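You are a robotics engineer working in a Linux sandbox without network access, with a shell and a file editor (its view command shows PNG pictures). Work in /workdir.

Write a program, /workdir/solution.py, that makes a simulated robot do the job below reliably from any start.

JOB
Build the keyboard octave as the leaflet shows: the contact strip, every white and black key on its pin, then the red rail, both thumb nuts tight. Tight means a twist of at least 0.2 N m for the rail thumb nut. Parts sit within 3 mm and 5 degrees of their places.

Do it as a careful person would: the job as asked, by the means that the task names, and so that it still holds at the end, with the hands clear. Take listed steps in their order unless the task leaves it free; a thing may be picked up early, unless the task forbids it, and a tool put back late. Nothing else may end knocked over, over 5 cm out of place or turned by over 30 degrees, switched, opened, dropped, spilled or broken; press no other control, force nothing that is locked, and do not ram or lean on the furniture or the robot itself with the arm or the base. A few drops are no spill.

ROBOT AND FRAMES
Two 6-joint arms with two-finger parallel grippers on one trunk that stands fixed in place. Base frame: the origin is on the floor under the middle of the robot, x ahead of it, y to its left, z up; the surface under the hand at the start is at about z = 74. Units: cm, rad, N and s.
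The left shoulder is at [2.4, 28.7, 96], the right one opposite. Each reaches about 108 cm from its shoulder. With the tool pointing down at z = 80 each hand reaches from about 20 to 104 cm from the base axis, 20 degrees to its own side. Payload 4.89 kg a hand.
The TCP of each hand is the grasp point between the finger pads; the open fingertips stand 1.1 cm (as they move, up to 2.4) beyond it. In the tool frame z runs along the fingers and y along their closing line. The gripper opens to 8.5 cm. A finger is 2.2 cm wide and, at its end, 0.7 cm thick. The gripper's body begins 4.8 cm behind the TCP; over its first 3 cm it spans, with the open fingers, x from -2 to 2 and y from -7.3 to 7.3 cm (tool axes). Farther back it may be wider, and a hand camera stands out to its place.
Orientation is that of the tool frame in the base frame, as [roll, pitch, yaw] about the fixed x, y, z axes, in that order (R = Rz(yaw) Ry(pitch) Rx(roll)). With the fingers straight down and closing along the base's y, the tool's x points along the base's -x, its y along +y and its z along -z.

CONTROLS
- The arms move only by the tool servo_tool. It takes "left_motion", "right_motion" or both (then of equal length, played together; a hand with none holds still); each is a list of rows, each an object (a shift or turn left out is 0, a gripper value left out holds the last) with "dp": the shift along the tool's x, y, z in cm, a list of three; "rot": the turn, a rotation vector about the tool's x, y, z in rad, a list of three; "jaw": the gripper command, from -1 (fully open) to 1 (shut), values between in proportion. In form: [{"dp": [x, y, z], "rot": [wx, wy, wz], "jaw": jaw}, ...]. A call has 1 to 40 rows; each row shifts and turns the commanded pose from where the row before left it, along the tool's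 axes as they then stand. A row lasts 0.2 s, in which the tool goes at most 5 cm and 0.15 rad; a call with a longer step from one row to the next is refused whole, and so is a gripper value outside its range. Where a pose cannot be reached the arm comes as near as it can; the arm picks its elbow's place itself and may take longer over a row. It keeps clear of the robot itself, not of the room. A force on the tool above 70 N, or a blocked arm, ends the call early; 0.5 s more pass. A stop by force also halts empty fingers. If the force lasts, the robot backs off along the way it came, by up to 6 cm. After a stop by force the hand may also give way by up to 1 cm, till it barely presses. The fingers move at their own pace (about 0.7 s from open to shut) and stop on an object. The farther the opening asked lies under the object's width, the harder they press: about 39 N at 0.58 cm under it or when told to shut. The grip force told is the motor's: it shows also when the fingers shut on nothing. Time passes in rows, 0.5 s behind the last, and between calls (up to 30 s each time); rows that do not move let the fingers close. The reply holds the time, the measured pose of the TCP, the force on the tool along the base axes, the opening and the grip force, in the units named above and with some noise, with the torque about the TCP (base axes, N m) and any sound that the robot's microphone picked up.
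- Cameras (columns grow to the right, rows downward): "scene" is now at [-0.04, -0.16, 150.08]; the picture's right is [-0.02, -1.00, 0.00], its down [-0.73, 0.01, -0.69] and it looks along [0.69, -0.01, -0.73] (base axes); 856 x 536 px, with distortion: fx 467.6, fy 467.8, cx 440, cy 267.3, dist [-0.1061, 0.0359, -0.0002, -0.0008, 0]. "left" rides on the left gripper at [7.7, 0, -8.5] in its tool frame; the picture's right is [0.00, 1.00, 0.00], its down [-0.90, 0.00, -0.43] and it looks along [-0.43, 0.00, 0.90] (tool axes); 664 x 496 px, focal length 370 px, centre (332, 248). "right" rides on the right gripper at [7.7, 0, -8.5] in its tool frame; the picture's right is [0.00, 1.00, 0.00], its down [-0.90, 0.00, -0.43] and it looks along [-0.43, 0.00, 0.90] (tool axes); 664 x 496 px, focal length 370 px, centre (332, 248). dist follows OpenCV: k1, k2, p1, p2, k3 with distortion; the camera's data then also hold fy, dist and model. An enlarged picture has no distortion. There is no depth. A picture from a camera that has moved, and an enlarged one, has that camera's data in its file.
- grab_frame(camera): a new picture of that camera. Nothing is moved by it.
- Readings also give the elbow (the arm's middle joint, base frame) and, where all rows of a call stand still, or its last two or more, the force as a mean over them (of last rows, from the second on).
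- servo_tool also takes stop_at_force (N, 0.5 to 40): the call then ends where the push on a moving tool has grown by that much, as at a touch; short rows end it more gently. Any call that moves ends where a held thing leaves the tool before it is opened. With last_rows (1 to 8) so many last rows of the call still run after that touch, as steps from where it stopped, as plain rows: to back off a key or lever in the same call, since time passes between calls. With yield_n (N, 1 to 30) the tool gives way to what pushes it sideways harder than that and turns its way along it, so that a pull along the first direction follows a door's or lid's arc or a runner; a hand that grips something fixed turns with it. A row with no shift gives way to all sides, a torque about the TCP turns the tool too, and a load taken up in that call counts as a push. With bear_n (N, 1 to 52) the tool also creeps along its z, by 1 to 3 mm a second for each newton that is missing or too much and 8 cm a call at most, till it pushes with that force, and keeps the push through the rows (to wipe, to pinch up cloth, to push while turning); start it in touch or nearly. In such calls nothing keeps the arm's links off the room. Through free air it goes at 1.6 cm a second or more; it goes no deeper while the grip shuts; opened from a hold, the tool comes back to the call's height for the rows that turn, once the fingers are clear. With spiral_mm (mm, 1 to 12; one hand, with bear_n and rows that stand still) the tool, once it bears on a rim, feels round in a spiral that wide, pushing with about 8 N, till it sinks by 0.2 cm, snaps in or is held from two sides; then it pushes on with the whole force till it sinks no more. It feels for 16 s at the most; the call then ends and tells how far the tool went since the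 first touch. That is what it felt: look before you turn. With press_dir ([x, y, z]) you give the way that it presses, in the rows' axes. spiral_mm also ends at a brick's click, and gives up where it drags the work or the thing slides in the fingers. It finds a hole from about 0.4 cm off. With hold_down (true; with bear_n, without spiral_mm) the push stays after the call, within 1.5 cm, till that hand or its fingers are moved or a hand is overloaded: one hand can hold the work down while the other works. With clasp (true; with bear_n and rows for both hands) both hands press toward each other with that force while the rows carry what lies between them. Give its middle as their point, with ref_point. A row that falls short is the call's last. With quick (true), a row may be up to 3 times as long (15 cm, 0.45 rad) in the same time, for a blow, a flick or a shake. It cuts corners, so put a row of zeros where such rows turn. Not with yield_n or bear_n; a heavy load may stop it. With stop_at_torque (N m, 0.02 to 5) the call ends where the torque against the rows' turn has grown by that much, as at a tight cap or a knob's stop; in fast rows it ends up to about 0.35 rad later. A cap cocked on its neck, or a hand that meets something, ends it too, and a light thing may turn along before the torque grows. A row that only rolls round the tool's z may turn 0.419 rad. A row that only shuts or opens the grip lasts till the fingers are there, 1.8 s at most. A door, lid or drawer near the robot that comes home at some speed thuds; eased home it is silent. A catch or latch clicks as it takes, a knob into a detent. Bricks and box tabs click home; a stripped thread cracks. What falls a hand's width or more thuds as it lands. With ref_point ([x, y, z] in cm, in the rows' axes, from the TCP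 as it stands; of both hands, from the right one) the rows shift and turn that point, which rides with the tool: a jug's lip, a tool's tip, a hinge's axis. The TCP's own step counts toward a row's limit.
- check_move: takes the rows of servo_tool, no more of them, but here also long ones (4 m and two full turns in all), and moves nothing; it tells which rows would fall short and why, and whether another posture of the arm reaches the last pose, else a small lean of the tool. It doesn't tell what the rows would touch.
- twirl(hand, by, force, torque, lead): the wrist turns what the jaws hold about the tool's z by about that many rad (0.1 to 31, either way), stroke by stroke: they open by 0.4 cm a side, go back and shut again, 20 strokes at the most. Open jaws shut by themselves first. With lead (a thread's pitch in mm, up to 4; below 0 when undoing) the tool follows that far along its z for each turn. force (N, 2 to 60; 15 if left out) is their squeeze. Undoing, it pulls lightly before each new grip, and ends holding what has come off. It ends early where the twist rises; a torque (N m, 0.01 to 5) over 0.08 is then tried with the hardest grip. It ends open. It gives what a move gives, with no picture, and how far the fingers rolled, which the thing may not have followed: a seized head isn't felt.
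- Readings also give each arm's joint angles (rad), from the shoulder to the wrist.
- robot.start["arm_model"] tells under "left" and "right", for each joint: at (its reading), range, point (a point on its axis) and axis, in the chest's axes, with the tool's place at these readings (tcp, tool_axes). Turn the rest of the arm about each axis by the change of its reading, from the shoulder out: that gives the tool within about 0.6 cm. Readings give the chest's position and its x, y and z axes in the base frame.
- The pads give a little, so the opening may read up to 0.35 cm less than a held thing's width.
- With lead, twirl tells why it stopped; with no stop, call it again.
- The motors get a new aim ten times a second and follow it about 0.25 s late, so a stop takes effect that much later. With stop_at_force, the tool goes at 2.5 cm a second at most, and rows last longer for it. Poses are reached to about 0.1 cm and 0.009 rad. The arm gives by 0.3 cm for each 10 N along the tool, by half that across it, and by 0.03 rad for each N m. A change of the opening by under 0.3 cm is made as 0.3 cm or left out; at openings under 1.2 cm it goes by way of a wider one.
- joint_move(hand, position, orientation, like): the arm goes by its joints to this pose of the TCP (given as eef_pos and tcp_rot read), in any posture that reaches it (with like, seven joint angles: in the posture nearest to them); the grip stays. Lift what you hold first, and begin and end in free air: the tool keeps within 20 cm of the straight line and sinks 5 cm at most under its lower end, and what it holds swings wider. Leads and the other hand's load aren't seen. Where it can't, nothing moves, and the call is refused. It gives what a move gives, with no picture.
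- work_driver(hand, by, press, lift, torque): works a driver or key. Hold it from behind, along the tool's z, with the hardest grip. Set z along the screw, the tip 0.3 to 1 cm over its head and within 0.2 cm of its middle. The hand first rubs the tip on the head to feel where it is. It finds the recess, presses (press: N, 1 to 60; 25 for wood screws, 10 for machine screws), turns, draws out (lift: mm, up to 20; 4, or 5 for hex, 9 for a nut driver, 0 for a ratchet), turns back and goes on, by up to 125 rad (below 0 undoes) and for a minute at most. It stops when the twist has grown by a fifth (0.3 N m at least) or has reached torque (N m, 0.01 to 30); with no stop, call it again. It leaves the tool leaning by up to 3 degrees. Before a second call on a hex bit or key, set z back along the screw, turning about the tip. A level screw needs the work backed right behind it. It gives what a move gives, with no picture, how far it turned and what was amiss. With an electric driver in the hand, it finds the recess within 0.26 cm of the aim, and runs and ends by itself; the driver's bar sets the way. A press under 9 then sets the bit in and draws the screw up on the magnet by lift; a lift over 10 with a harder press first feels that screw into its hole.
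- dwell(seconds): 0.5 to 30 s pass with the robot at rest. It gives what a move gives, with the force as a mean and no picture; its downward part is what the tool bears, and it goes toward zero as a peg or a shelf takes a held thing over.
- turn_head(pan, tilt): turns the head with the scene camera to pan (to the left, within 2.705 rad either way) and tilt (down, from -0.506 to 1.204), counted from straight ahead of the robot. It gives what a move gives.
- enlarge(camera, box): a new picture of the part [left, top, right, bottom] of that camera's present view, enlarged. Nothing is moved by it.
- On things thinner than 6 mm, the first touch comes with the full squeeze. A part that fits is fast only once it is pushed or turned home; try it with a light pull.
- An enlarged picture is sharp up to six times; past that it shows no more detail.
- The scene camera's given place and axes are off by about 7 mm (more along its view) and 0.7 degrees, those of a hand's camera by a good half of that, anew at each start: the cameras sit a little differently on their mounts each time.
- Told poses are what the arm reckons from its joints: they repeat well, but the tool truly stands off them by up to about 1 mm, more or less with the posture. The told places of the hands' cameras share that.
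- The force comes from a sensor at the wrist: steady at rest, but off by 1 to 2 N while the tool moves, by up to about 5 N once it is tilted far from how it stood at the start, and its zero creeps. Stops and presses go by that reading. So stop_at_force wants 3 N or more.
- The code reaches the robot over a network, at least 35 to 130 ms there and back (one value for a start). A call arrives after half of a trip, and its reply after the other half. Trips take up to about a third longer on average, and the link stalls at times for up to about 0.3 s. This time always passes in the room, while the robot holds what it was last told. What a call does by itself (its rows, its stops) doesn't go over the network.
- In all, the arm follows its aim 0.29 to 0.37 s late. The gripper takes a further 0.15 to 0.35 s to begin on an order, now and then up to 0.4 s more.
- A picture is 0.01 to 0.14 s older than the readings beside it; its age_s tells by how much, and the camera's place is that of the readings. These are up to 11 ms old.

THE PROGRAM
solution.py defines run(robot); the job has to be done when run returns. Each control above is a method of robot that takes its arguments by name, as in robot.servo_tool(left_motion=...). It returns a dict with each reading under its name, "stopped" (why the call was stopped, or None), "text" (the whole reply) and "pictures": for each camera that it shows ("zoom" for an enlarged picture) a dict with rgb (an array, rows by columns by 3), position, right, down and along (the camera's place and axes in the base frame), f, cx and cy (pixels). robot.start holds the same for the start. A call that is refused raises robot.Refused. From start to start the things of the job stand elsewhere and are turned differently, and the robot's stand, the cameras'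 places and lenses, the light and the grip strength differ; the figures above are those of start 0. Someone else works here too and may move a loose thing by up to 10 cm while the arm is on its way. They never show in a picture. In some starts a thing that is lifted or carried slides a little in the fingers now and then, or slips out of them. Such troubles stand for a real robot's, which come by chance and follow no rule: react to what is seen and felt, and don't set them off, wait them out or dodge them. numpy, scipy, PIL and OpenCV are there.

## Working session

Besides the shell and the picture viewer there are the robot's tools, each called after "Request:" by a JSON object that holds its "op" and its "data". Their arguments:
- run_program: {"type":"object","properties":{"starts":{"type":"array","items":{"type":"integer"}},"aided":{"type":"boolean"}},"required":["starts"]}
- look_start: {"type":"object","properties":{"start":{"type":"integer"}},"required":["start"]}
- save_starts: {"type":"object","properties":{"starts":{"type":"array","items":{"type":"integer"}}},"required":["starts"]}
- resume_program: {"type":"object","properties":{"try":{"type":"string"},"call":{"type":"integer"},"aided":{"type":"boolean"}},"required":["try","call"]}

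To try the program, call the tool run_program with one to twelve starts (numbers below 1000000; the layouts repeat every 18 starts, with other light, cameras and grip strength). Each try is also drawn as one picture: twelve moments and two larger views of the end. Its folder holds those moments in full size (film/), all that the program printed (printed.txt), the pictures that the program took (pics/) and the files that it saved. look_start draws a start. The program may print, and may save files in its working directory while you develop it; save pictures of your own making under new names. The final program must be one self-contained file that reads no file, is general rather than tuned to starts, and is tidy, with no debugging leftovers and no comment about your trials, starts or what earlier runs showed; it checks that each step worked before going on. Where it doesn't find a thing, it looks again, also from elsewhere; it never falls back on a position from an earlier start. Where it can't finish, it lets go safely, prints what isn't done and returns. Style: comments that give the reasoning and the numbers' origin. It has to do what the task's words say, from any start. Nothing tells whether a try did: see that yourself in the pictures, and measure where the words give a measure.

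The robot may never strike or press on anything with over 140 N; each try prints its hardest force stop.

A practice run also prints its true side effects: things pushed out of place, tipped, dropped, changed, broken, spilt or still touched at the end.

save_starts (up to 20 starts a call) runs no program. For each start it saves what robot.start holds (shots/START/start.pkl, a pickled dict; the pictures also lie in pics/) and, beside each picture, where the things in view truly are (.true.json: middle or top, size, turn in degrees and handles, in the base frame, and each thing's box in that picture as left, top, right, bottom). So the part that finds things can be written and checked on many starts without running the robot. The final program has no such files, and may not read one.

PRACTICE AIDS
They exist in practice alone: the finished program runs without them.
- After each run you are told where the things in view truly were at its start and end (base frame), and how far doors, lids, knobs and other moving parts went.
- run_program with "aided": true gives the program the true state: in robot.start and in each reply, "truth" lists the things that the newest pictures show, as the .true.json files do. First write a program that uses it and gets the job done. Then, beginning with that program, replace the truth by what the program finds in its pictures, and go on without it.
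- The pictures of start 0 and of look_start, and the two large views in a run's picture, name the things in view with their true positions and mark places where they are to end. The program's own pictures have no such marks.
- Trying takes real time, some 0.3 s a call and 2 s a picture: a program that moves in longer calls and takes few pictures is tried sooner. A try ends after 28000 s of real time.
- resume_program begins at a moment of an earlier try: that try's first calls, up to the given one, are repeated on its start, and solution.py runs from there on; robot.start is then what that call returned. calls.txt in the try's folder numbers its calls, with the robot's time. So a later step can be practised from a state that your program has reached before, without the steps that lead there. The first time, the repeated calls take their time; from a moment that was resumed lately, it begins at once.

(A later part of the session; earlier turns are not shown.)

Request:
{"op": "run_program", "data": {"starts": [0,1,5], "aided": true}}

```text
start 0: the program ran to its end; ended at 1080 s after 687 calls; force stops 0; side effects: keys rail is still touched; picture: runs/014_start0/film.png
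truly, at the start (base frame, cm): contact strip middle [85.0, 24.5, 76.6], turned -90.0 degrees; red hinge rail middle [91.0, 24.5, 76.5], turned -90.0 degrees; right notched white key middle [72.0, 32.5, 76.0], turned -87.0 degrees; twice notched white key middle [72.0, -23.5, 76.0], turned -92.0 degrees; left notched white key middle [61.3, 0.1, 75.9], turned 72.0 degrees; right notched white key middle [72.0, -29.0, 76.0], turned -88.0 degrees; twice notched white key middle [72.0, 27.0, 76.0], turned -92.0 degrees; twice notched white key middle [67.5, -12.2, 76.0], turned 177.0 degrees; left notched white key middle [63.8, 9.7, 76.0], turned -89.0 degrees; loose black key middle [96.1, -35.0, 76.5], turned -86.0 degrees; loose black key middle [79.1, -44.3, 75.4], turned 49.0 degrees; loose black key middle [59.8, -27.7, 75.4], turned -174.0 degrees; loose black key middle [90.1, -20.1, 76.5], turned 26.0 degrees; loose black key middle [94.5, -42.5, 76.2], turned 33.0 degrees; rail thumb nut middle [69.0, -35.5, 75.7], turned -90.0 degrees; rail thumb nut middle [76.0, -35.5, 75.7], turned -90.0 degrees
truly, at the end (base frame, cm): contact strip middle [82.7, -1.1, 76.2], turned -90.0 degrees; red hinge rail middle [42.6, 46.7, 97.9], turned -180.0 degrees; right notched white key middle [81.1, 6.0, 77.6], turned -90.0 degrees; twice notched white key middle [81.0, -3.4, 77.6], turned -90.0 degrees; left notched white key middle [81.0, 1.3, 77.6], turned -90.0 degrees; right notched white key middle [81.0, -1.0, 77.6], turned -90.0 degrees; twice notched white key middle [81.1, 3.6, 77.6], turned -90.0 degrees; twice notched white key middle [81.0, -5.7, 77.6], turned -90.0 degrees; left notched white key middle [81.0, -8.1, 77.6], turned -90.0 degrees;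 loose black key middle [83.4, -2.2, 78.1], turned -90.0 degrees; loose black key middle [83.4, 2.4, 78.1], turned -90.0 degrees; loose black key middle [83.5, -4.6, 78.1], turned -90.0 degrees; loose black key middle [83.4, -6.9, 78.1], turned -90.0 degrees; loose black key middle [83.5, 4.8, 78.1], turned -90.0 degrees; rail thumb nut middle [69.0, -35.5, 75.7], turned -90.0 degrees; rail thumb nut middle [76.0, -35.5, 75.7], turned -90.0 degrees
Trying again: a white key is not where it was
Trying again: the rail does not go onto its pins
Trying again: the rail does not go onto its pins
Trying again: the rail does not go onto its pins
Trying again: the rail does not go onto its pins
Trying again: the rail does not go onto its pins
Trying again: the rail does not go onto its pins
Not done: rail, left thumb nut, right thumb nut

start 1: the simulator could not run this start; take another

start 5: the program ran to its end; ended at 1230 s after 781 calls; force stops 0; side effects: none; picture: runs/014_start5/film.png
truly, at the start (base frame, cm): contact strip middle [90.0, 34.5, 76.6], turned -90.0 degrees; red hinge rail middle [96.0, 34.5, 76.5], turned -90.0 degrees; right notched white key middle [77.0, 42.5, 76.0], turned -87.0 degrees; twice notched white key middle [77.0, -13.5, 76.0], turned -92.0 degrees; left notched white key middle [79.4, 26.4, 76.0], turned -105.0 degrees; right notched white key middle [77.0, -19.0, 76.0], turned -88.0 degrees; twice notched white key middle [77.0, 37.0, 76.0], turned -92.0 degrees; twice notched white key middle [70.0, -3.0, 76.0], turned -17.0 degrees; left notched white key middle [65.7, 8.1, 75.8], turned 87.0 degrees; loose black key middle [97.5, -9.0, 76.5], turned 95.0 degrees; loose black key middle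 [73.0, -33.2, 75.4], turned -70.0 degrees; loose black key middle [104.2, -20.6, 75.4], turned -170.0 degrees; loose black key middle [86.7, -31.9, 75.4], turned 84.0 degrees; loose black key middle [93.5, -18.2, 76.5], turned 35.0 degrees; rail thumb nut middle [74.0, -25.5, 75.7], turned -90.0 degrees; rail thumb nut middle [81.0, -25.5, 75.7], turned -90.0 degrees
truly, at the end (base frame, cm): contact strip middle [87.8, 9.0, 76.2], turned 90.0 degrees; red hinge rail middle [95.8, 11.5, 75.5], turned 92.0 degrees; right notched white key middle [86.0, 16.1, 77.6], turned -90.0 degrees; twice notched white key middle [86.0, 6.6, 77.6], turned -90.0 degrees; left notched white key middle [86.0, 11.3, 77.6], turned -90.0 degrees; right notched white key middle [86.0, 9.0, 77.6], turned -90.0 degrees; twice notched white key middle [85.9, 13.7, 77.6], turned -90.0 degrees; twice notched white key middle [86.0, 4.2, 77.6], turned -90.0 degrees; left notched white key middle [86.0, 2.0, 77.6], turned -90.0 degrees; loose black key middle [88.5, 7.8, 78.1], turned -90.0 degrees; loose black key middle [88.5, 3.1, 78.1], turned -90.0 degrees; loose black key middle [88.4, 12.5, 78.1], turned -90.0 degrees; loose black key middle [88.5, 14.9, 78.1], turned -90.0 degrees; loose black key middle [88.5, 5.4, 78.1], turned -90.0 degrees; rail thumb nut middle [74.0, -25.5, 75.7], turned -90.0 degrees; rail thumb nut middle [81.0, -25.5, 75.7], turned -90.0 degrees
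Trying again: the black key A sharp does not go onto its pins
Trying again: the black key G sharp does not go onto its pins
Trying again: the black key G sharp does not go onto its pins
Trying again: the black key G sharp does not go onto its pins
Trying again: the black key D sharp does not go onto its pins
Trying again: the rail does not go onto its pins
Trying again: the rail did not go down
Not done: rail, left thumb nut, right thumb nut
```

```bash
cd /workdir && ls runs | tail -4; grep -v "inspect\|state saved" runs/014_start0/trace.txt | cut -c1-200 | sed -n 1,150p
```

```text
013_start0
014_start0
014_start1
014_start5
[22 37] bench [81.03 -1.11 75.59] -0.003 [78.84 -1.28 74.99] [array([-0.42,  0.13,  0.96,  0.05, -0.14,  0.02]), array([-0.27, -0.19,  1.05, -0.06,  0.03, -0.13])]
[22 37] survey contact strip
[90 184]  missing [0, 0, 0, 0, 0] mat [78.98 -1.07 74.98]
[90 184] take contact strip0 [85.   24.45 76.29] h90 r0 p0 l x0.0 z-0.05 lean0.00 fl0 sl0.00 pl0.60 w2.00
[94 202]   took: refit [ 0.02  0.05 -0.01 -0.    0.1   0.  ] open 2.00 off [-0.02 -0.09  0.02  0.09 -0.1  -0.12] true contact stri [85.0, 24.5, 76.6] yaw-90.0 tilt0
[95 203] insert contact strip [1.69 0.   0.  ]
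[97 207]   load [ 0.02  0.05 -0.   -0.03 -0.   -0.01] ev [1033.96    0.94] in chassis [1.6  0.05 3.56] ch [81.03 -1.11] open 2.00
[99 209]   load [ 0.13  0.04 -0.01 -0.05  0.11  0.03] ev [1081.14    0.97] in chassis [1.76 0.1  2.08] ch [80.99 -1.03] open 2.00
[100 212]    stopped stopped in row 10 (left hand): the force on the tool changed by as much as was asked; the commanded pose now lies on the row's line, as far along as the tool got [82.77, -1.11, 79
[101 212]   load [ 0.17  0.04 -0.02 -0.04  0.23  0.1 ] ev [1094.77    0.97] in chassis [1.71 0.11 1.3 ] ch [81.02 -1.04] open 2.00
[104 214]   load [ 0.18  0.06 -0.03  0.08  0.29  0.07] ev [1081.3     0.98] in chassis [ 1.79 -0.04  1.94] ch [81.02 -1.04] open 2.00
[105 217]    stopped stopped in row 10 (left hand): the force on the tool changed by as much as was asked; the commanded pose now lies on the row's line, as far along as the tool got [82.91, -1.27, 79
[106 217]   load [ 0.18  0.07 -0.03  0.16  0.35  0.07] ev [1108.56    0.99] in chassis [ 1.84 -0.06  1.45] ch [81.   -1.03] open 2.00
[109 219]   load [ 0.16  0.07 -0.04  0.24  0.39  0.09] ev [1094.02    0.99] in chassis [1.54 0.05 2.  ] ch [81.   -1.03] open 2.00
[110 222]    stopped stopped in row 11 (left hand): the force on the tool changed by as much as was asked; the commanded pose now lies on the row's line, as far along as the tool got [82.61, -1.2, 79.
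[111 222]   load [ 0.15  0.06 -0.04  0.32  0.4   0.18] ev [1105.99    0.98] in chassis [ 1.53 -0.03  1.44] ch [81.02 -1.02] open 2.00
[114 224]   load [ 0.17  0.05 -0.05  0.37  0.4   0.15] ev [1130.15    0.98] in chassis [1.74 0.09 2.03] ch [81.02 -1.02] open 2.00
[116 229]   load [ 0.15  0.07 -0.04  0.46  0.39  0.21] ev [1103.67    0.98] in chassis [1.63 0.12 0.12] ch [81.01 -1.03] open 2.00
[120 236]    stopped stopped in row 12 (left hand): the force on the tool changed by as much as was asked; the commanded pose now lies on the row's line, as far along as the tool got [82.72, -1.19, 79
[121 237]   pressed True height 0.52
[121 237] take white key1 [ 67.52 -12.26  75.89] h-93 r0 p-0 r x1.0 z1.05 lean0.00 fl0 sl0.00 pl0.60 w1.10
[124 245]   ! take a white key is not where it was
[124 245]   took: refit [ 1.24 -0.37 -0.    0.    0.01 -2.84] open 2.29 off [ 1.33  0.31 -4.89  0.09 -0.01 -2.86] true twice notche [64.5, -12.1, 76.0] yaw169.0 tilt0
[124 245] recover
[128 250] survey white key
[132 258]  missing [0, 0, 0, 0, 0] mat [78.98 -1.07 74.98]
[132 258] take white key2 [61.27  0.14 75.8 ] h161 r0 p-7 r x1.0 z1.05 lean0.00 fl0 sl0.00 pl0.60 w1.65
[136 273]   took: refit [ 0.01 -0.    0.    0.    0.1  -0.09] open 1.67 off [-0.05 -0.06 -0.01  0.2   0.23 -0.02] true left notched [61.3, 0.3, 76.0] yaw71.0 tilt8
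[137 274] insert white key E [-0.07  2.35  1.  ]
[139 280]   load [-0.16  0.02  0.04  0.03  2.59  0.11] ev [517.28   0.9 ] in chassis [-0.24  2.32  4.79] ch [81.01 -1.03] open 1.67
[141 281]   load [-0.15  0.    0.14  0.17  1.59  0.05] ev [619.03   0.93] in chassis [-0.03  2.39  3.44] ch [81.04 -1.12] open 1.67
[143 286]   load [-0.17  0.01  0.16  0.21  1.46  0.07] ev [607.38   0.94] in chassis [-0.08  2.29  1.18] ch [81.05 -1.13] open 1.67
[147 294]    stopped stopped in row 13 (right hand): the force on the tool changed by as much as was asked; the commanded pose now lies on the row's line, as far along as the tool got [82.11, 0.92, 80
[148 295]   pressed True height 0.11
[148 295] take white key1 [ 64.52 -12.13  75.88] h-101 r0 p0 r x1.0 z1.05 lean0.00 fl0 sl0.00 pl0.60 w1.10
[152 304]   took: refit [ 0.04 -0.08  0.    0.01  0.08  0.02] open 1.08 off [-0.02  0.01  0.02  0.21 -0.08 -0.03] true twice notche [64.4, -12.1, 76.0] yaw170.0 tilt1
[153 306] insert white key A [-0.07 -4.7   1.  ]
[155 309]   load [-0.01  0.05 -0.22 -0.08 -0.87  0.19] ev [586.01   0.93] in chassis [-0.13 -4.62  4.65] ch [81.05 -1.13] open 1.08
[157 311]   load [ 0.01  0.04 -0.22 -0.09 -0.89  0.21] ev [587.48   0.94] in chassis [-0.06 -4.72  3.26] ch [81.03 -1.1 ] open 1.08
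[159 316]   load [ 0.01  0.03 -0.22 -0.03 -0.87  0.21] ev [602.65   0.94] in chassis [-0.07 -4.71  1.14] ch [81.04 -1.08] open 1.08
[163 323]    stopped stopped in row 13 (right hand): the force on the tool changed by as much as was asked; the commanded pose now lies on the row's line, as far along as the tool got [81.99, -5.79, 8
[164 324]   pressed True height 0.12
[164 324] take white key2 [63.8   9.66 75.89] h1 r0 p-0 l x-0.6 z1.05 lean0.00 fl0 sl0.00 pl0.60 w1.65
[169 337]   took: refit [ 0.02 -0.03  0.    0.01  0.03  0.03] open 1.67 off [-0.01  0.01  0.05  0.44  0.08  0.02] true left notched [63.8, 9.6, 76.0] yaw-89.0 tilt0
[170 338] insert white key B [-0.07 -7.05  1.  ]
[172 341]   load [-0.37 -0.01  0.25  0.03 -0.49  0.18] ev [510.51   0.92] in chassis [-0.43 -7.09  5.02] ch [81.04 -1.08] open 1.67
[174 343]   load [-0.31 -0.05  0.25  0.15 -0.45  0.19] ev [431.62   0.87] in chassis [-0.02 -7.02  3.3 ] ch [81.01 -1.01] open 1.67
[175 346]    stopped stopped in row 9 (left hand): the force on the tool changed by as much as was asked; the commanded pose now lies on the row's line, as far along as the tool got [80.8, -8.37, 81.7
[176 346]   load [ 0.02 -0.04  0.15  0.22  0.91  0.22] ev [534.73   0.97] in chassis [ 0.36 -7.1   2.85] ch [81.04 -1.04] open 1.67
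[179 348]   load [ 0.01 -0.05  0.15  0.19  0.83  0.12] ev [528.6    0.96] in chassis [ 0.15 -7.01  3.32] ch [81.04 -1.04] open 1.67
[181 352]   load [ 0.01 -0.03  0.16  0.23  0.77  0.11] ev [551.45   0.94] in chassis [ 0.03 -7.14  1.43] ch [81.05 -1.03] open 1.67
[185 359]    stopped stopped in row 12 (left hand): the force on the tool changed by as much as was asked; the commanded pose now lies on the row's line, as far along as the tool got [80.36, -8.33, 80
[186 361]   pressed True height 0.08
[186 361] take white key1 [ 71.96 -23.62  75.89] h-2 r0 p0 r x1.0 z1.05 lean0.00 fl0 sl0.00 pl0.60 w1.10
[191 373]   took: refit [ 0.08 -0.01  0.    0.    0.08 -0.01] open 1.12 off [-0.   -0.05 -0.01 -0.09 -0.08 -0.15] true twice notche [72.0, -23.6, 76.0] yaw-92.0 tilt0
[192 374] insert white key G [-0.07 -2.35  1.  ]
[194 377]   load [-0.08  0.03 -0.    0.05  0.13 -0.01] ev [496.18   0.93] in chassis [-0.05 -2.38  4.76] ch [81.05 -1.03] open 1.08
[196 379]   load [-0.09  0.04 -0.01  0.13  0.27  0.1 ] ev [506.17   0.94] in chassis [-0.07 -2.29  3.27] ch [81.09 -1.1 ] open 1.08
[198 383]   load [-0.07  0.03 -0.    0.18  0.32  0.21] ev [536.89   0.94] in chassis [ 0.   -2.38  1.18] ch [81.04 -1.09] open 1.08
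[202 390]    stopped stopped in row 13 (right hand): the force on the tool changed by as much as was asked; the commanded pose now lies on the row's line, as far along as the tool got [82.03, -3.48, 8
[203 391]   pressed True height 0.08
[203 391] take white key0 [ 71.95 -29.1   75.89] h2 r0 p-0 r x1.0 z1.05 lean0.00 fl0 sl0.00 pl0.60 w1.65
[207 399]   took: refit [ 0.01  0.03  0.    0.01  0.09 -0.15] open 1.67 off [-0.02 -0.04  0.03 -0.2  -0.09 -0.17] true right notche [72.0, -29.0, 76.0] yaw-88.0 tilt0
[208 400] insert white key F [-0.07  0.    1.  ]
[210 403]   load [ 0.01  0.04  0.   -0.    0.01 -0.04] ev [491.62   0.95] in chassis [-0.14  0.07  4.65] ch [81.04 -1.09] open 1.67
[212 405]   load [-0.02  0.01  0.    0.02  0.14  0.02] ev [522.48   0.95] in chassis [-0.04 -0.06  3.33] ch [81.05 -1.09] open 1.67
[214 408]   load [-0.02  0.02  0.01  0.    0.18  0.03] ev [567.44   0.95] in chassis [-0.07 -0.01  1.92] ch [81.05 -1.11] open 1.67
[218 416]    stopped stopped in row 13 (right hand): the force on the tool changed by as much as was asked; the commanded pose now lies on the row's line, as far along as the tool got [81.98, -0.87, 8
[219 417]   pressed True height 0.11
[219 417] take white key1 [72.01 26.97 75.89] h-2 r0 p-0 l x1.0 z1.05 lean0.00 fl0 sl0.00 pl0.60 w1.10
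[224 429]   took: refit [ 0.03 -0.04  0.   -0.06  0.06 -0.01] open 1.12 off [ 0.01  0.05  0.03  0.38 -0.06 -0.01] true twice notche [72.0, 27.0, 76.0] yaw-92.0 tilt0
[225 430] insert white key D [-0.07  4.7   1.  ]
[227 434]   load [-0.01 -0.03  0.    0.17  0.02  0.08] ev [443.84   0.92] in chassis [-0.1   4.62  4.75] ch [81.05 -1.11] open 1.08
[229 436]   load [-0.27 -0.07  0.2   0.2   0.02  0.05] ev [525.06   0.97] in chassis [-0.36  4.73  3.53] ch [81.06 -1.03] open 1.08
[230 439]    stopped stopped in row 11 (left hand): the force on the tool changed by as much as was asked; the commanded pose now lies on the row's line, as far along as the tool got [82.22, 3.74, 81.
[231 439]   load [-0.28 -0.04  0.2   0.2   0.05  0.1 ] ev [547.12   0.94] in chassis [-0.13  4.72  2.81] ch [81.08 -1.04] open 1.08
[234 441]   load [-0.3  -0.05  0.2   0.2   0.05  0.14] ev [533.82   0.95] in chassis [0.07 4.71 3.29] ch [81.08 -1.04] open 1.08
[235 444]    stopped stopped in row 9 (left hand): the force on the tool changed by as much as was asked; the commanded pose now lies on the row's line, as far along as the tool got [82.49, 3.64, 81.7
[236 444]   load [-0.26 -0.05  0.2   0.24  0.03  0.18] ev [536.74   0.95] in chassis [0.19 4.62 2.91] ch [81.06 -1.02] open 1.08
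[239 446]   load [-0.29 -0.04  0.2   0.23  0.02  0.17] ev [543.84   0.96] in chassis [-0.23  4.72  3.38] ch [81.06 -1.02] open 1.08
[241 450]   load [-0.29 -0.07  0.2   0.27  0.05  0.2 ] ev [541.91   0.96] in chassis [-0.22  4.69  1.45] ch [81.06 -1.04] open 1.08
[245 457]    stopped stopped in row 12 (left hand): the force on the tool changed by as much as was asked; the commanded pose now lies on the row's line, as far along as the tool got [82.26, 3.72, 80.
[246 458]   pressed True height 0.10
[246 458] take white key0 [72.   32.47 75.89] h3 r0 p-0 l x1.0 z1.05 lean0.00 fl0 sl0.00 pl0.60 w1.65
[250 466]   took: refit [ 0.02 -0.03  0.    0.01  0.06 -0.02] open 1.67 off [-0.   -0.02  0.1   0.33 -0.06 -0.24] true right notche [72.0, 32.4, 76.0] yaw-87.0 tilt1
[251 467] insert white key C [-0.07  7.05  1.  ]
[253 471]   load [-0.1  -0.04  0.2   0.03  0.26  0.09] ev [520.26   0.95] in chassis [-0.23  6.94  4.86] ch [81.06 -1.04] open 1.67
[255 473]   load [-0.11 -0.03  0.2   0.04  0.29  0.06] ev [563.89   0.96] in chassis [-0.15  7.07  3.37] ch [81.06 -1.04] open 1.67
[257 478]   load [-0.15 -0.01  0.2   0.05  0.33  0.15] ev [572.99   0.96] in chassis [-0.1   6.98  1.42] ch [81.08 -1.01] open 1.67
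[261 485]    stopped stopped in row 12 (left hand): the force on the tool changed by as much as was asked; the commanded pose now lies on the row's line, as far along as the tool got [82.13, 6.37, 80.
[262 486]   pressed True height 0.10
[262 486] take black key0 [ 90.08 -20.2   76.44] h116 r0 p0 r x-0.0 z2.15 lean0.00 fl0 sl0.00 pl0.60 w0.94
[267 499]   took: refit [ 0.08 -0.06 -0.   -0.03  0.03 -0.31] open 1.08 off [ 0.05 -0.04 -0.09  0.06  0.26  0.19] true loose black  [90.1, -20.1, 76.6] yaw26.0 tilt1
[268 500] insert black key A sharp [ 2.37 -5.88  1.  ]
[270 506]   load [-0.06  0.01  0.   -0.09  0.02 -0.22] ev [311.71   0.86] in chassis [ 2.3  -5.84  4.77] ch [81.08 -1.01] open 1.08
[272 507]   load [-0.05  0.01  0.    0.    0.05  0.1 ] ev [350.03   0.97] in chassis [ 2.4  -5.88  3.31] ch [81.08 -1.09] open 1.08
[274 512]   load [-0.1   0.01 -0.    0.09  0.07  0.15] ev [296.22   0.86] in chassis [ 2.29 -5.96  1.12] ch [81.08 -1.11] open 1.08
[278 519]    stopped stopped in row 12 (right hand): the force on the tool changed by as much as was asked; the commanded pose now lies on the row's line, as far along as the tool got [83.52, -7.05, 8
[279 520]   pressed True height 0.15
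[279 520] take black key0 [ 59.75 -27.7   75.38] h-83 r0 p0 r x-0.0 z2.15 lean0.00 fl0 sl0.00 pl0.60 w0.94
[283 529]   took: refit [ 0.06 -0.07 -0.   -0.    0.08 -0.22] open 1.08 off [-0.05  0.04  0.04  0.32 -0.19 -0.1 ] true loose black  [59.7, -27.7, 75.5] yaw-174.0 tilt2
[284 530] insert black key G sharp [ 2.37 -3.53  1.  ]
[286 535]   load [-0.16 -0.01 -0.13 -0.37  1.33  0.09] ev [345.89   0.97] in chassis [ 2.17 -3.5   4.69] ch [81.08 -1.11] open 1.03
[288 537]   load [-0.1   0.03 -0.13 -0.31  1.34  0.2 ] ev [355.34   1.  ] in chassis [ 2.44 -3.45  3.35] ch [81.07 -1.12] open 1.03
[290 541]   load [-0.13 -0.   -0.14 -0.4   1.36  0.2 ] ev [307.73   0.94] in chassis [ 2.38 -3.56  1.18] ch [81.08 -1.1 ] open 1.03
[294 549]    stopped stopped in row 13 (right hand): the force on the tool changed by as much as was asked; the commanded pose now lies on the row's line, as far along as the tool got [83.53, -4.67, 8
[295 550]   pressed True height 0.15
[295 550] take black key0 [ 96.16 -35.11  76.44] h4 r0 p0 r x-0.0 z2.15 lean0.00 fl0 sl0.00 pl0.60 w0.94
[299 558]   took: refit [-0.07 -0.02 -0.   -0.01  0.09 -0.1 ] open 1.08 off [-0.05 -0.02  0.01  0.08 -0.09 -0.29] true loose black  [96.2, -35.0, 76.6] yaw-85.0 tilt0
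[300 559] insert black key F sharp [ 2.37 -1.18  1.  ]
[302 564]   load [-0.   -0.01 -0.   -0.29  0.07  0.29] ev [316.89   0.9 ] in chassis [ 2.49 -1.07  4.82] ch [81.08 -1.1 ] open 1.08
[304 565]   load [-0.01 -0.   -0.   -0.53  0.11  0.11] ev [350.33   0.98] in chassis [ 2.4  -1.2   3.35] ch [81.08 -1.12] open 1.08
[306 570]   load [-0.02  0.01 -0.01 -0.47  0.19  0.24] ev [335.35   0.98] in chassis [ 2.35 -1.19  1.26] ch [81.08 -1.11] open 1.08
[310 576]    stopped stopped in row 13 (right hand): the force on the tool changed by as much as was asked; the commanded pose now lies on the row's line, as far along as the tool got [83.43, -2.29, 8
[311 578]   pressed True height 0.17
[311 578] take black key0 [ 79.   -44.43  75.39] h139 r0 p-0 r x-0.0 z2.15 lean0.00 fl0 sl0.00 pl0.60 w0.94
[315 588]   took: refit [-0.03 -0.11 -0.    0.    0.02 -0.45] open 1.08 off [ 0.02 -0.04 -0.02 -0.02  0.26 -0.2 ] true loose black  [79.2, -44.3, 75.5] yaw49.0 tilt2
[316 589] insert black key D sharp [2.37 3.53 1.  ]
[318 595]   load [-0.07 -0.   -0.    0.05  0.06 -0.29] ev [330.34   0.93] in chassis [2.44 3.5  4.85] ch [81.08 -1.11] open 1.08
[320 596]   load [-0.04  0.02 -0.    0.12  0.11  0.06] ev [350.69   0.93] in chassis [2.42 3.51 3.28] ch [81.05 -1.11] open 1.08
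[321 599]    stopped stopped in row 9 (right hand): the force on the tool changed by as much as was asked; the commanded pose now lies on the row's line, as far along as the tool got [83.5, 2.37, 82.9
[322 599]   load [-0.04  0.06 -0.01  0.48  0.19  0.17] ev [317.32   0.93] in chassis [2.36 3.55 2.86] ch [81.08 -1.11] open 1.08
[325 601]   load [-0.06  0.08 -0.01  0.81  0.28  0.25] ev [320.05   1.  ] in chassis [2.53 3.51 3.27] ch [81.08 -1.11] open 1.08
[326 604]    stopped stopped in row 9 (right hand): the force on the tool changed by as much as was asked; the commanded pose now lies on the row's line, as far along as the tool got [83.6, 2.42, 82.9
[327 604]   load [-0.05  0.06 -0.01  0.93  0.33  0.24] ev [346.61   1.  ] in chassis [2.5  3.56 2.88] ch [81.06 -1.11] open 1.08
[330 606]   load [-0.08  0.07 -0.02  1.21  0.38  0.19] ev [330.69   1.  ] in chassis [2.23 3.54 3.26] ch [81.06 -1.11] open 1.08
[331 608]    stopped stopped in row 9 (right hand): the force on the tool changed by as much as was asked; the commanded pose now lies on the row's line, as far along as the tool got [83.26, 2.43, 83.
[332 608]   load [-0.04  0.08 -0.02  1.27  0.39  0.22] ev [334.86   0.98] in chassis [2.19 3.54 2.9 ] ch [81.06 -1.11] open 1.08
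[335 611]   load [-0.08  0.11 -0.02  1.45  0.46  0.23] ev [320.97   0.94] in chassis [2.29 3.56 3.24] ch [81.06 -1.11] open 1.08
[336 613]    stopped stopped in row 9 (right hand): the force on the tool changed by as much as was asked; the commanded pose now lies on the row's line, as far along as the tool got [83.55, 2.55, 83.
[337 613]   load [-0.07  0.07 -0.03  1.18  0.5   0.23] ev [333.41   1.  ] in chassis [2.48 3.61 2.91] ch [81.05 -1.1 ] open 1.08
[340 616]   load [-0.07  0.09 -0.03  1.47  0.54  0.23] ev [346.93   1.  ] in chassis [2.34 3.45 3.33] ch [81.05 -1.1 ] open 1.08
[342 620]   load [-0.05  0.07 -0.03  1.31  0.53  0.11] ev [316.93   1.  ] in chassis [2.39 3.45 1.13] ch [81.05 -1.11] open 1.08
[346 628]    stopped stopped in row 14 (right hand): the force on the tool changed by as much as was asked; the commanded pose now lies on the row's line, as far along as the tool got [83.42, 2.49, 82
[347 629]   pressed True height 0.11
[347 629] take black key0 [ 94.42 -42.59  76.1 ] h123 r0 p8 r x-0.0 z2.15 lean0.00 fl0 sl0.00 pl0.60 w0.94
[351 638]   took: refit [-0.16  0.06 -0.   -0.14  0.05 -0.23] open 1.08 off [ 0.01 -0.    0.03  0.14 -0.09 -0.14] true loose black  [94.5, -42.5, 76.2] yaw32.0 tilt9
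[352 640] insert black key C sharp [2.37 5.88 1.  ]
[354 646]   load [-0.7   0.01  0.72  0.23  4.14 -0.16] ev [292.68   0.82] in chassis [1.86 5.92 5.51] ch [81.05 -1.11] open 1.08
[356 647]   load [-0.7  -0.01  0.72  0.31  4.15  0.02] ev [259.85   0.82] in chassis [2.3  5.84 3.74] ch [81.06 -1.07] open 1.08
[357 649]    stopped stopped in row 6 (right hand): the force on the tool changed by as much as was asked; the commanded pose now lies on the row's line, as far along as the tool got [83.95, 4.76, 82.
[358 649]   load [-0.73  0.02  0.72  0.56  4.14 -0.22] ev [238.49   0.69] in chassis [2.39 5.88 3.52] ch [81.07 -1.11] open 1.08
[361 652]   load [-0.32  0.02  0.24 -0.24  5.76 -0.14] ev [296.35   0.94] in chassis [3.03 5.88 2.98] ch [81.07 -1.11] open 1.08
[362 655]    stopped stopped in row 11 (right hand): the force on the tool changed by as much as was asked; the commanded pose now lies on the row's line, as far along as the tool got [83.52, 4.69, 82
[363 655]   load [-0.33 -0.01  0.24 -0.66  5.76 -0.11] ev [286.2    0.89] in chassis [2.52 5.78 2.91] ch [81.05 -1.08] open 1.08
[366 657]   load [-0.34 -0.06  0.24 -1.25  5.76 -0.17] ev [322.32   0.98] in chassis [2.19 5.78 3.34] ch [81.05 -1.08] open 1.08
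[368 661]   load [-0.33 -0.05  0.24 -1.48  5.75 -0.11] ev [298.39   0.97] in chassis [2.21 5.9  1.67] ch [81.08 -1.12] open 1.08
[372 668]    stopped stopped in row 11 (right hand): the force on the tool changed by as much as was asked; the commanded pose now lies on the row's line, as far along as the tool got [83.4, 4.7, 82.0
[373 669]   pressed True height 0.09
[373 669] take rail0 [91.01 24.46 76.49] h90 r0 p0 l x0.0 z0.31 lean0.15 fl0 sl0.00 pl0.60 w2.20
```

```bash
cd /workdir && ls -la --time-style=full-iso runs/014_start1 | head -8; tail -5 runs/014_start1/trace.txt | cut -c1-250; ls -la --time-style=full-iso runs/014_start5/o005* runs/014_start5/trace.txt runs/014_start0/o005* runs/014_start0/trace.txt;  grep -v "inspect\|state saved" runs/014_start0/trace.txt | sed 's/stopped in row.*tool got//' | cut -c1-200 | sed -n 150,182p
```

```text
total 3700
drwxr-xr-x  4 agent agent   4096 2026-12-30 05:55:35.500515780 +0000 .
drwxr-xr-x 36 agent agent   4096 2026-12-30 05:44:30.808545631 +0000 ..
drwxr-xr-x  2 agent agent   4096 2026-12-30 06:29:49.400272319 +0000 .link
-rw-r--r--  1 agent agent 181836 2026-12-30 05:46:09.624541193 +0000 o005_bench.jpg
-rw-r--r--  1 agent agent 139590 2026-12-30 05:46:45.572868877 +0000 o029_insp.jpg
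-rw-r--r--  1 agent agent 141811 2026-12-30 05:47:04.681140111 +0000 o033_insp.jpg
-rw-r--r--  1 agent agent 136108 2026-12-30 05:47:26.580537737 +0000 o037_insp.jpg
[109 236] state saved; filled 0
[109 236] survey contact strip
[113 244] inspect contact strip [82.71 14.02] -> [('contact strip0 [82.78 13.98 76.23] h90 r0 p-0', 'true contact stri [82.7, 13.9, 76.2] yaw-90.0 tilt0')]
[113 244]  missing [0, 0, 0, 0, 0] mat [79.03 13.94 74.93]
[116 278] recover
-rw-r--r-- 1 agent agent 159107 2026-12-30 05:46:15.366263374 +0000 runs/014_start0/o005_bench.jpg
-rw-r--r-- 1 agent agent  47549 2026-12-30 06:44:50.241140757 +0000 runs/014_start0/trace.txt
-rw-r--r-- 1 agent agent 181163 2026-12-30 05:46:16.218748130 +0000 runs/014_start5/o005_bench.jpg
-rw-r--r-- 1 agent agent  53921 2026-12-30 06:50:31.792921858 +0000 runs/014_start5/trace.txt
[373 669] take rail0 [91.01 24.46 76.49] h90 r0 p0 l x0.0 z0.31 lean0.15 fl0 sl0.00 pl0.60 w2.20
[378 682]   took: refit [-0.02  0.04  0.    0.    0.01  0.02] open 2.20 off [-0.08 -0.04 -0.05  0.21 -0.12  0.03] true red hinge ra [91.0, 24.5, 76.6] yaw-90.0 tilt0
[379 683] insert rail [6.45 0.   2.85]
[381 689]   load [-0.26 -0.03 -0.01 -0.15  0.05  0.08] ev [518.71   0.99] in chassis [6.51 0.2  7.15] ch [81.08 -1.12] open 2.20
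[383 691]   load [ 0.53 -0.03 -0.21 -0.05  0.85  0.09] ev [628.54   1.  ] in chassis [ 6.47 -0.72  5.42] ch [81.09 -1.09] open 2.20
[384 694]    stopped  [87.58, -0.22, 83.29] [0.2, -0.5, 1.2]
[385 694]   load [ 0.47 -0.05 -0.2   0.03  0.87  0.09] ev [602.83   1.  ] in chassis [6.44 0.07 4.88] ch [81.09 -1.09] open 2.20
[388 697]   load [ 0.43 -0.04 -0.21 -0.09  0.77  0.15] ev [562.58   1.  ] in chassis [6.62 0.08 5.56] ch [81.09 -1.09] open 2.20
[389 700]    stopped  [87.74, -0.32, 83.31] [-0.2, -1.0, 1.7]
[390 700]   load [ 0.42 -0.04 -0.22 -0.17  0.67  0.22] ev [583.66   1.  ] in chassis [ 6.62 -0.    4.88] ch [81.1  -1.09] open 2.20
[393 702]   load [ 0.31 -0.03 -0.22 -0.26  0.61  0.18] ev [588.01   1.  ] in chassis [6.29 0.07 5.63] ch [81.1  -1.09] open 2.20
[394 705]    stopped  [87.55, -0.33, 83.3] [0.1, -0.8, 1.7]
[395 705]   load [ 0.4  -0.06 -0.22 -0.2   0.59  0.07] ev [553.78   1.  ] in chassis [ 6.28 -0.02  4.86] ch [81.22 -1.08] open 2.20
[398 707]   load [ 0.38 -0.01 -0.23 -0.22  0.52  0.19] ev [673.42   1.  ] in chassis [6.53 0.09 5.61] ch [81.22 -1.08] open 2.20
[399 710]    stopped  [87.7, -0.23, 83.29] [0.1, -1.0, 1.3]
[400 710]   load [ 0.31 -0.04 -0.23 -0.22  0.51  0.06] ev [559.47   1.  ] in chassis [6.47 0.17 4.85] ch [81.21 -1.1 ] open 2.20
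[403 713]   load [ 0.33 -0.03 -0.24 -0.27  0.47  0.24] ev [632.9   1. ] in chassis [ 6.43 -0.05  5.53] ch [81.21 -1.1 ] open 2.20
[404 716]    stopped  [87.78, -0.53, 83.31] [-0.2, 0.3, 1.2]
[405 716]   load [ 0.3  -0.05 -0.24 -0.33  0.46  0.22] ev [638.37   1.  ] in chassis [ 6.51 -0.12  4.86] ch [81.24 -1.1 ] open 2.20
[408 718]   load [ 0.33 -0.06 -0.24 -0.34  0.43  0.16] ev [637.61   1.  ] in chassis [6.77 0.02 5.58] ch [81.24 -1.1 ] open 2.20
[409 721]    stopped  [88.06, -0.37, 83.28] [-0.1, -0.3, 1.6]
[410 721]   load [ 0.35 -0.05 -0.24 -0.3   0.43  0.14] ev [654.44   1.  ] in chassis [ 6.74 -0.05  4.83] ch [81.29 -1.08] open 2.20
[413 723]   load [ 0.26 -0.02 -0.25 -0.35  0.42  0.15] ev [664.36   1.  ] in chassis [6.22 0.11 5.66] ch [81.29 -1.08] open 2.20
[414 726]    stopped  [87.54, -0.39, 83.3] [-0.7, -0.5, 1.7]
[415 726]   load [ 0.28 -0.03 -0.25 -0.34  0.43  0.01] ev [564.48   1.  ] in chassis [ 6.2  -0.02  4.84] ch [81.34 -1.06] open 2.20
[416 727]   ! insert the rail does not go onto its pins
[416 727] recover
[419 731] put_down left
[421 735]   load [ 0.53 -0.02 -0.61 -0.33  0.62  0.23] ev [572.43   1.  ] in chassis [-5.9  16.08  2.03] ch [81.34 -1.06] open 2.20
[424 742] survey rail
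[428 746]  missing [0, 0, 0, 0, 0] mat [78.98 -1.07 74.98]
[428 746] take rail0 [74.47 14.93 75.43] h0 r0 p0 l x0.0 z0.31 lean0.15 fl0 sl0.00 pl0.60 w2.20
[432 753]   took: refit [ 0.06 -0.05 -0.   -0.   -0.03  0.  ] open 2.20 off [-0.03 -0.01  0.01 -0.09 -0.37  0.03] true red hinge ra [74.5, 14.9, 75.6] yaw180.0 tilt0
```

```bash
cd /workdir && grep -v "inspect\|state saved" runs/014_start5/trace.txt | sed 's/stopped stopped in row.*tool got//; s/ch \[.*//' | grep -v "took:" | awk '/black key A sharp/{f=1} f' | cut -c1-150 | head -150
```

```text
[224 419] insert black key A sharp [ 2.37 -5.88  1.  ]
[226 424]   load [-0.12  0.01 -0.    0.38  0.04 -0.38] ev [223.16   0.69] in chassis [ 2.18 -5.89  4.84] 
[228 426]   load [-0.13  0.03 -0.    1.11  0.09 -0.46] ev [260.67   0.88] in chassis [ 2.38 -5.83  3.29] 
[229 429]     [87.88, 3.17, 83.23] [1.2, 0.3, 1.3]
[230 429]   load [-0.12  0.07 -0.    1.27  0.13 -0.28] ev [243.86   0.86] in chassis [ 2.33 -5.91  2.76] 
[233 431]   load [-0.15  0.11 -0.    1.87  0.18 -0.35] ev [253.01   0.88] in chassis [ 2.47 -5.89  3.24] 
[234 433]     [88.08, 3.32, 83.24] [0.8, 0.5, 0.9]
[235 433]   load [-0.14  0.14  0.    2.43  0.19  0.4 ] ev [260.93   0.97] in chassis [ 2.51 -5.76  2.77] 
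[238 435]   load [-0.14  0.2   0.    3.17  0.24  0.54] ev [289.03   0.95] in chassis [ 2.2  -5.89  3.26] 
[239 438]     [87.76, 3.23, 83.22] [1.4, 0.5, -0.2]
[240 438]   load [-0.15  0.23  0.    3.23  0.29  0.53] ev [297.26   0.97] in chassis [ 2.2  -5.83  2.75] 
[243 440]   load [-0.17  0.17 -0.    3.28  0.33  0.54] ev [329.33   0.98] in chassis [ 2.33 -5.84  3.27] 
[244 443]     [87.99, 3.4, 83.22] [1.0, 0.6, 1.4]
[245 443]   load [-0.16  0.18 -0.01  3.02  0.38  0.44] ev [257.47   0.99] in chassis [ 2.44 -5.74  2.75] 
[248 445]   load [-0.17  0.2  -0.    3.46  0.41  0.6 ] ev [353.7   1. ] in chassis [ 2.31 -5.91  3.27] 
[249 448]     [87.89, 3.15, 83.22] [1.0, 0.1, 1.1]
[250 448]   load [-0.18  0.19 -0.01  3.44  0.47  0.53] ev [319.21   0.98] in chassis [ 2.35 -5.98  2.75] 
[253 450]   load [-0.19  0.19 -0.01  3.21  0.5   0.58] ev [331.2   1. ] in chassis [ 2.61 -5.89  3.27] 
[254 452]     [88.33, 3.24, 83.15] [1.4, 0.9, 0.0]
[255 452]   load [-0.17  0.19 -0.01  2.61  0.49  0.56] ev [290.61   0.98] in chassis [ 2.8  -5.85  2.68] 
[258 455]   load [-0.17  0.15 -0.01  1.7   0.49  0.54] ev [292.6    0.97] in chassis [ 2.08 -5.87  3.3 ] 
[259 457]     [87.64, 3.11, 83.22] [1.0, 0.4, 0.7]
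[260 457]   load [-0.16  0.14 -0.01  1.3   0.56  0.49] ev [297.4    0.98] in chassis [ 2.09 -5.95  2.75] 
[261 458]   ! insert the black key A sharp does not go onto its pins
[261 458] recover
[264 462] put_down right
[266 464]   load [-0.14  0.12 -0.01  1.25  0.61  0.27] ev [286.31   0.96] in chassis [ -7.96 -16.13   2.39] 
[267 468]     [77.58, -7.07, 79.85] [1.6, 0.7, 0.9]
[269 471] survey black key
[273 474]  missing [0, 0, 0, 0, 0] mat [83.95  8.99 75.1 ]
[273 474] take black key0 [77.98 -7.04 76.55] h0 r0 p0 l x-0.0 z2.15 lean0.00 fl0 sl0.00 pl0.60 w0.94
[279 489] insert black key G sharp [ 2.37 -3.53  1.  ]
[281 492]   load [-0.37 -0.08  0.46 -0.13  2.32 -0.45] ev [191.14   0.84] in chassis [ 1.99 -3.59  5.28] 
[283 493]   load [-0.4  -0.13  0.45  0.53  2.34 -0.02] ev [226.29   0.83] in chassis [ 2.35 -3.59  3.38] 
[284 495]     [88.65, 5.42, 83.18] [-0.1, -0.2, 0.0]
[285 495]   load [-0.24 -0.07  0.25  1.18  1.84  0.06] ev [284.35   0.91] in chassis [ 2.54 -3.6   3.09] 
[288 497]   load [-0.2  -0.06  0.25  1.69  1.85  0.02] ev [303.1    0.99] in chassis [ 2.62 -3.49  3.29] 
[289 500]     [88.58, 5.54, 83.15] [0.0, 0.9, -0.2]
[290 500]   load [-0.23 -0.08  0.25  1.81  1.88 -0.07] ev [255.46   0.86] in chassis [ 2.42 -3.54  3.06] 
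[293 502]   load [-0.25 -0.09  0.24  1.9   1.92 -0.1 ] ev [250.53   0.84] in chassis [ 2.24 -3.46  3.4 ] 
[294 504]     [88.4, 5.5, 83.14] [0.0, 0.7, -0.1]
[295 504]   load [-0.23 -0.06  0.24  2.21  1.93 -0.13] ev [265.4    0.86] in chassis [ 2.26 -3.6   3.04] 
[298 506]   load [-0.22 -0.04  0.24  2.35  1.88 -0.1 ] ev [283.63   0.85] in chassis [ 2.39 -3.37  3.29] 
[299 508]     [88.47, 5.69, 83.19] [0.1, -0.2, -0.1]
[300 508]   load [-0.22 -0.05  0.24  2.29  1.89 -0.21] ev [270.2    0.83] in chassis [ 2.36 -3.42  3.09] 
[303 511]   load [-0.22  0.01  0.24  3.4   1.91 -0.27] ev [393.8    0.92] in chassis [ 2.32 -3.58  3.31] 
[304 513]     [88.49, 5.57, 83.15] [-0.3, 0.9, 0.4]
[305 513]   load [-0.22  0.01  0.24  3.52  1.95 -0.21] ev [397.87   0.94] in chassis [ 2.38 -3.58  3.05] 
[308 515]   load [-0.22 -0.03  0.23  3.57  1.97 -0.2 ] ev [396.42   0.95] in chassis [ 2.67 -3.61  3.28] 
[309 517]     [88.81, 5.64, 83.14] [0.2, 0.3, 0.7]
[310 517]   load [-0.25 -0.03  0.23  3.06  1.99 -0.28] ev [357.62   0.96] in chassis [ 2.64 -3.48  3.03] 
[313 519]   load [-0.22 -0.05  0.23  2.89  1.97 -0.33] ev [382.33   0.99] in chassis [ 2.12 -3.48  3.26] 
[314 522]     [88.2, 5.57, 83.12] [0.4, 0.4, 0.8]
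[315 522]   load [-0.2  -0.01  0.23  2.94  1.99 -0.34] ev [383.01   0.94] in chassis [ 2.08 -3.57  3.01] 
[316 523]   ! insert the black key G sharp does not go onto its pins
[316 523] recover
[319 526] put_down left
[321 528]   load [-0.22 -0.02  0.23  2.76  1.98 -0.19] ev [311.99   0.89] in chassis [ -8.09 -15.91   2.27] 
[322 532]     [77.92, -6.72, 79.77] [0.6, 0.9, -0.3]
[324 535] survey black key
[329 545]  missing [0, 0, 0, 0, 0] mat [83.95  8.99 75.1 ]
[329 545] take black key0 [77.82 -6.79 76.55] h0 r0 p-0 l x-0.0 z2.15 lean0.00 fl0 sl0.00 pl0.60 w0.94
[335 560] insert black key G sharp [ 2.37 -3.53  1.  ]
[337 562]   load [-0.18 -0.08  0.21 -0.11  0.9  -0.55] ev [179.92   0.8 ] in chassis [ 2.27 -3.68  5.03] 
[339 564]   load [-0.15 -0.15  0.21  0.29  0.91  0.21] ev [264.37   0.88] in chassis [ 2.36 -3.63  3.26] 
[340 566]     [88.57, 5.52, 83.01] [-0.3, 0.4, 0.2]
[341 566]   load [-0.15 -0.16  0.21  0.51  0.9   0.18] ev [282.03   0.94] in chassis [ 2.43 -3.54  2.87] 
[344 568]   load [-0.15 -0.08  0.21  1.16  0.92  0.03] ev [296.6    0.98] in chassis [ 2.51 -3.49  3.4 ] 
[345 571]     [88.6, 5.57, 83.02] [0.0, 0.5, 0.2]
[346 571]   load [-0.12 -0.07  0.21  1.53  0.93 -0.01] ev [292.51   0.98] in chassis [ 2.49 -3.46  2.87] 
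[349 573]   load [-0.13 -0.05  0.2   1.93  1.   -0.09] ev [260.68   0.89] in chassis [ 2.19 -3.47  3.27] 
[350 576]     [88.38, 5.56, 83.02] [-0.2, 0.3, 0.5]
[351 576]   load [-0.14 -0.06  0.2   1.82  1.01 -0.01] ev [265.74   0.86] in chassis [ 2.27 -3.52  2.87] 
[354 578]   load [-0.17 -0.08  0.2   1.82  1.01  0.  ] ev [311.52   0.99] in chassis [ 2.34 -3.45  3.43] 
[355 580]     [88.44, 5.65, 83.02] [1.0, 0.4, -0.7]
[356 580]   load [-0.11 -0.08  0.2   2.04  1.   -0.06] ev [283.35   0.84] in chassis [ 2.36 -3.42  2.87] 
[359 582]   load [-0.15 -0.05  0.2   2.07  1.02  0.01] ev [264.95   0.79] in chassis [ 2.39 -3.65  3.38] 
[360 585]     [88.47, 5.55, 83.03] [0.4, -0.2, 0.7]
[361 585]   load [-0.15 -0.06  0.2   1.9   1.02 -0.  ] ev [308.11   0.9 ] in chassis [ 2.31 -3.56  2.88] 
[364 587]   load [-0.15 -0.02  0.2   2.43  1.03 -0.21] ev [361.45   0.98] in chassis [ 2.67 -3.56  3.25] 
[365 590]     [88.8, 5.63, 83.03] [0.2, 0.6, -0.3]
[366 590]   load [-0.16 -0.05  0.2   1.98  1.04  0.01] ev [325.57   0.96] in chassis [ 2.65 -3.51  2.88] 
[369 592]   load [-0.16 -0.06  0.2   2.1   1.06 -0.08] ev [301.27   0.96] in chassis [ 2.1  -3.58  3.34] 
[370 594]     [88.21, 5.64, 83.04] [0.4, 0.6, -1.3]
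[371 594]   load [-0.16 -0.02  0.2   1.94  1.08 -0.14] ev [303.82   0.95] in chassis [ 2.09 -3.41  2.89] 
[372 595]   ! insert the black key G sharp does not go onto its pins
[372 595] recover
[375 599] put_down left
[377 601]   load [-0.16 -0.02  0.19  2.18  1.11 -0.06] ev [264.11   0.88] in chassis [ -8.14 -15.84   2.32] 
[378 605]     [77.94, -6.84, 79.65] [-0.2, 0.2, 0.0]
[380 608] survey black key
[385 618]  missing [0, 0, 0, 0, 0] mat [83.95  8.99 75.1 ]
[385 618] take black key0 [77.83 -6.88 76.55] h0 r0 p0 l x-0.0 z2.15 lean0.00 fl0 sl0.00 pl0.60 w0.94
[391 633] insert black key G sharp [ 2.37 -3.53  1.  ]
[393 636]   load [-0.04 -0.1  -0.    0.87  0.02  0.23] ev [245.01   0.9 ] in chassis [ 2.39 -3.64  4.87] 
[395 637]   load [-0.02 -0.09 -0.    1.53  0.03  0.12] ev [265.43   0.93] in chassis [ 2.35 -3.49  3.37] 
[396 640]     [88.46, 5.55, 82.99] [-0.5, 0.3, 0.5]
[397 640]   load [ 0.01 -0.07  0.    1.88  0.05 -0.08] ev [276.78   0.9 ] in chassis [ 2.42 -3.53  2.64] 
[400 642]   load [-0.01 -0.07  0.    2.03  0.07 -0.08] ev [261.87   0.82] in chassis [ 2.51 -3.53  3.3 ] 
[401 645]     [88.56, 5.55, 83.02] [0.1, 0.5, 0.1]
[402 645]   load [-0.04 -0.06  0.    2.15  0.09 -0.1 ] ev [283.34   0.88] in chassis [ 2.49 -3.58  2.67] 
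[405 647]   load [-0.03 -0.04  0.    2.04  0.11 -0.09] ev [287.08   0.85] in chassis [ 2.24 -3.44  3.29] 
[406 650]     [88.21, 5.54, 83.0] [-0.2, 1.2, -0.5]
[407 650]   load [-0.05 -0.03  0.    2.37  0.17 -0.15] ev [310.8    0.96] in chassis [ 2.13 -3.54  2.65] 
[410 652]   load [-0.09 -0.03  0.    2.36  0.17 -0.17] ev [316.1    0.92] in chassis [ 2.34 -3.46  3.31] 
[411 655]     [88.57, 5.75, 83.01] [-0.4, 0.1, 0.1]
[412 655]   load [-0.2  -0.04  0.19  2.3   0.91 -0.15] ev [352.18   0.95] in chassis [ 2.31 -3.36  2.86] 
[415 657]   load [-0.19  0.01  0.2   2.78  0.92 -0.23] ev [385.31   0.98] in chassis [ 2.33 -3.62  3.29] 
[416 660]     [88.55, 5.52, 83.06] [0.9, 1.1, -0.3]
[417 660]   load [-0.17 -0.    0.2   2.87  0.9  -0.21] ev [391.35   0.95] in chassis [ 2.41 -3.58  2.9 ] 
[420 662]   load [-0.2  -0.05  0.19  2.36  0.94 -0.25] ev [368.24   0.97] in chassis [ 2.66 -3.53  3.36] 
[421 665]     [88.88, 5.51, 82.89] [-0.6, 0.5, 0.8]
[422 665]   load [-0.19 -0.02  0.19  2.49  0.93 -0.2 ] ev [359.12   0.93] in chassis [ 2.72 -3.56  2.73] 
[425 667]   load [-0.18 -0.02  0.19  2.55  0.95 -0.32] ev [350.9    0.91] in chassis [ 2.08 -3.54  3.35] 
[426 669]     [88.22, 5.66, 83.05] [-0.2, 1.4, 0.7]
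[427 669]   load [-0.2  -0.02  0.19  2.17  0.97 -0.22] ev [320.93   0.89] in chassis [ 2.   -3.46  2.89] 
[428 670]   ! insert the black key G sharp does not go onto its pins
[428 670] recover
[431 674] put_down left
[433 676]   load [-0.18 -0.05  0.19  2.05  0.95 -0.06] ev [247.81   0.84] in chassis [ -8.07 -16.01   2.25] 
[434 680]     [78.01, -6.77, 79.64] [0.1, 1.1, 0.9]
[436 683] survey black key
[441 693]  missing [0, 0, 0, 0, 0] mat [83.95  8.99 75.1 ]
[441 693] take black key0 [77.81 -6.81 76.55] h1 r0 p-0 l x-0.0 z2.15 lean0.00 fl0 sl0.00 pl0.60 w0.94
[447 708] insert black key G sharp [ 2.37 -3.53  1.  ]
[449 711]   load [-0.   -0.11 -0.   -0.69  0.02 -0.48] ev [154.42   0.76] in chassis [ 2.34 -3.63  4.77] 
[451 713]   load [-0.29 -0.14  0.3   0.06  2.32  0.03] ev [273.11   0.9 ] in chassis [ 2.06 -3.54  3.66] 
[452 715]     [88.55, 5.46, 83.2] [0.0, 0.2, -0.1]
[453 715]   load [-0.2  -0.13  0.29  0.68  2.37  0.03] ev [263.04   0.93] in chassis [ 2.49 -3.58  3.13] 
[456 718]   load [-0.19 -0.1   0.29  1.34  2.38 -0.03] ev [291.57   0.98] in chassis [ 2.47 -3.49  3.42] 
[457 720]     [88.63, 5.57, 83.2] [0.3, 0.4, 0.5]
[458 720]   load [-0.24 -0.08  0.28  1.55  2.44 -0.12] ev [280.62   0.99] in chassis [ 2.52 -3.48  3.12] 
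[461 722]   load [-0.2  -0.05  0.28  1.86  2.44 -0.15] ev [302.1    0.99] in chassis [ 2.31 -3.47  3.33] 
[462 727]     [88.36, 5.52, 81.47] [5.1, -0.5, -0.3]
[463 727]   load [-0.24  0.    0.28  2.55  2.48 -0.25] ev [310.68   0.95] in chassis [ 2.27 -3.51  1.39] 
[467 734]     [88.51, 5.54, 82.11] [0.1, 1.0, 0.1]
[468 735]   pressed True height 0.01
[468 735] take black key0 [ 72.91 -33.15  75.55] h20 r0 p-0 r x-0.1 z2.31 lean0.15 fl0 sl0.00 pl0.60 w0.94
[474 749] insert black key A sharp [ 2.37 -5.88  1.  ]
[476 754]   load [-0.02  0.03  0.   -0.67  0.02  0.  ] ev [253.91   0.9 ] in chassis [ 2.2  -5.8   4.78] 
[478 756]   load [-0.03 -0.01 -0.   -1.11  0.07  0.18] ev [271.79   0.93] in chassis [ 2.38 -5.95  3.32] 
[479 759]     [87.77, 3.1, 83.3] [1.2, 0.6, 0.8]
[480 759]   load [-0.03  0.01 -0.   -1.33  0.08  0.08] ev [302.81   0.94] in chassis [ 2.34 -5.83  2.82] 
[483 761]   load [-0.04 -0.01 -0.   -1.36  0.13  0.07] ev [303.48   0.94] in chassis [ 2.53 -5.85  3.28] 
[485 765]   load [-0.04 -0.   -0.   -1.04  0.13  0.18] ev [234.13   0.9 ] in chassis [ 2.52 -5.89  1.16] 
[489 772]     [87.74, 3.14, 82.11] [0.8, 0.8, 0.6]
[490 774]   pressed True height -0.09
[493 779] take black key0 [97.43 -8.98 76.6 ] h-174 r0 p0 r x0.3 z2.46 lean-0.30 fl1 sl0.00 pl0.60 w0.94
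[498 792] put_down right
[500 798]   load [-0.17  0.08 -0.    0.22 -0.01  0.22] ev [254.52   0.97] in chassis [-12.14 -15.98   2.3 ] 
```

```bash
cd /workdir && python - <<'E'
import cv2,numpy as np
f=['runs/014_start5/o228_load.jpg','runs/014_start5/o283_load.jpg','runs/014_start0/o383_load.jpg','runs/014_start0/o229_load.jpg']
im=[cv2.imread(x) for x in f]
cv2.imwrite('/tmp/a.png',np.vstack([np.hstack(im[:2]),np.hstack(im[2:])]))
E
```

```text
(no output)
```

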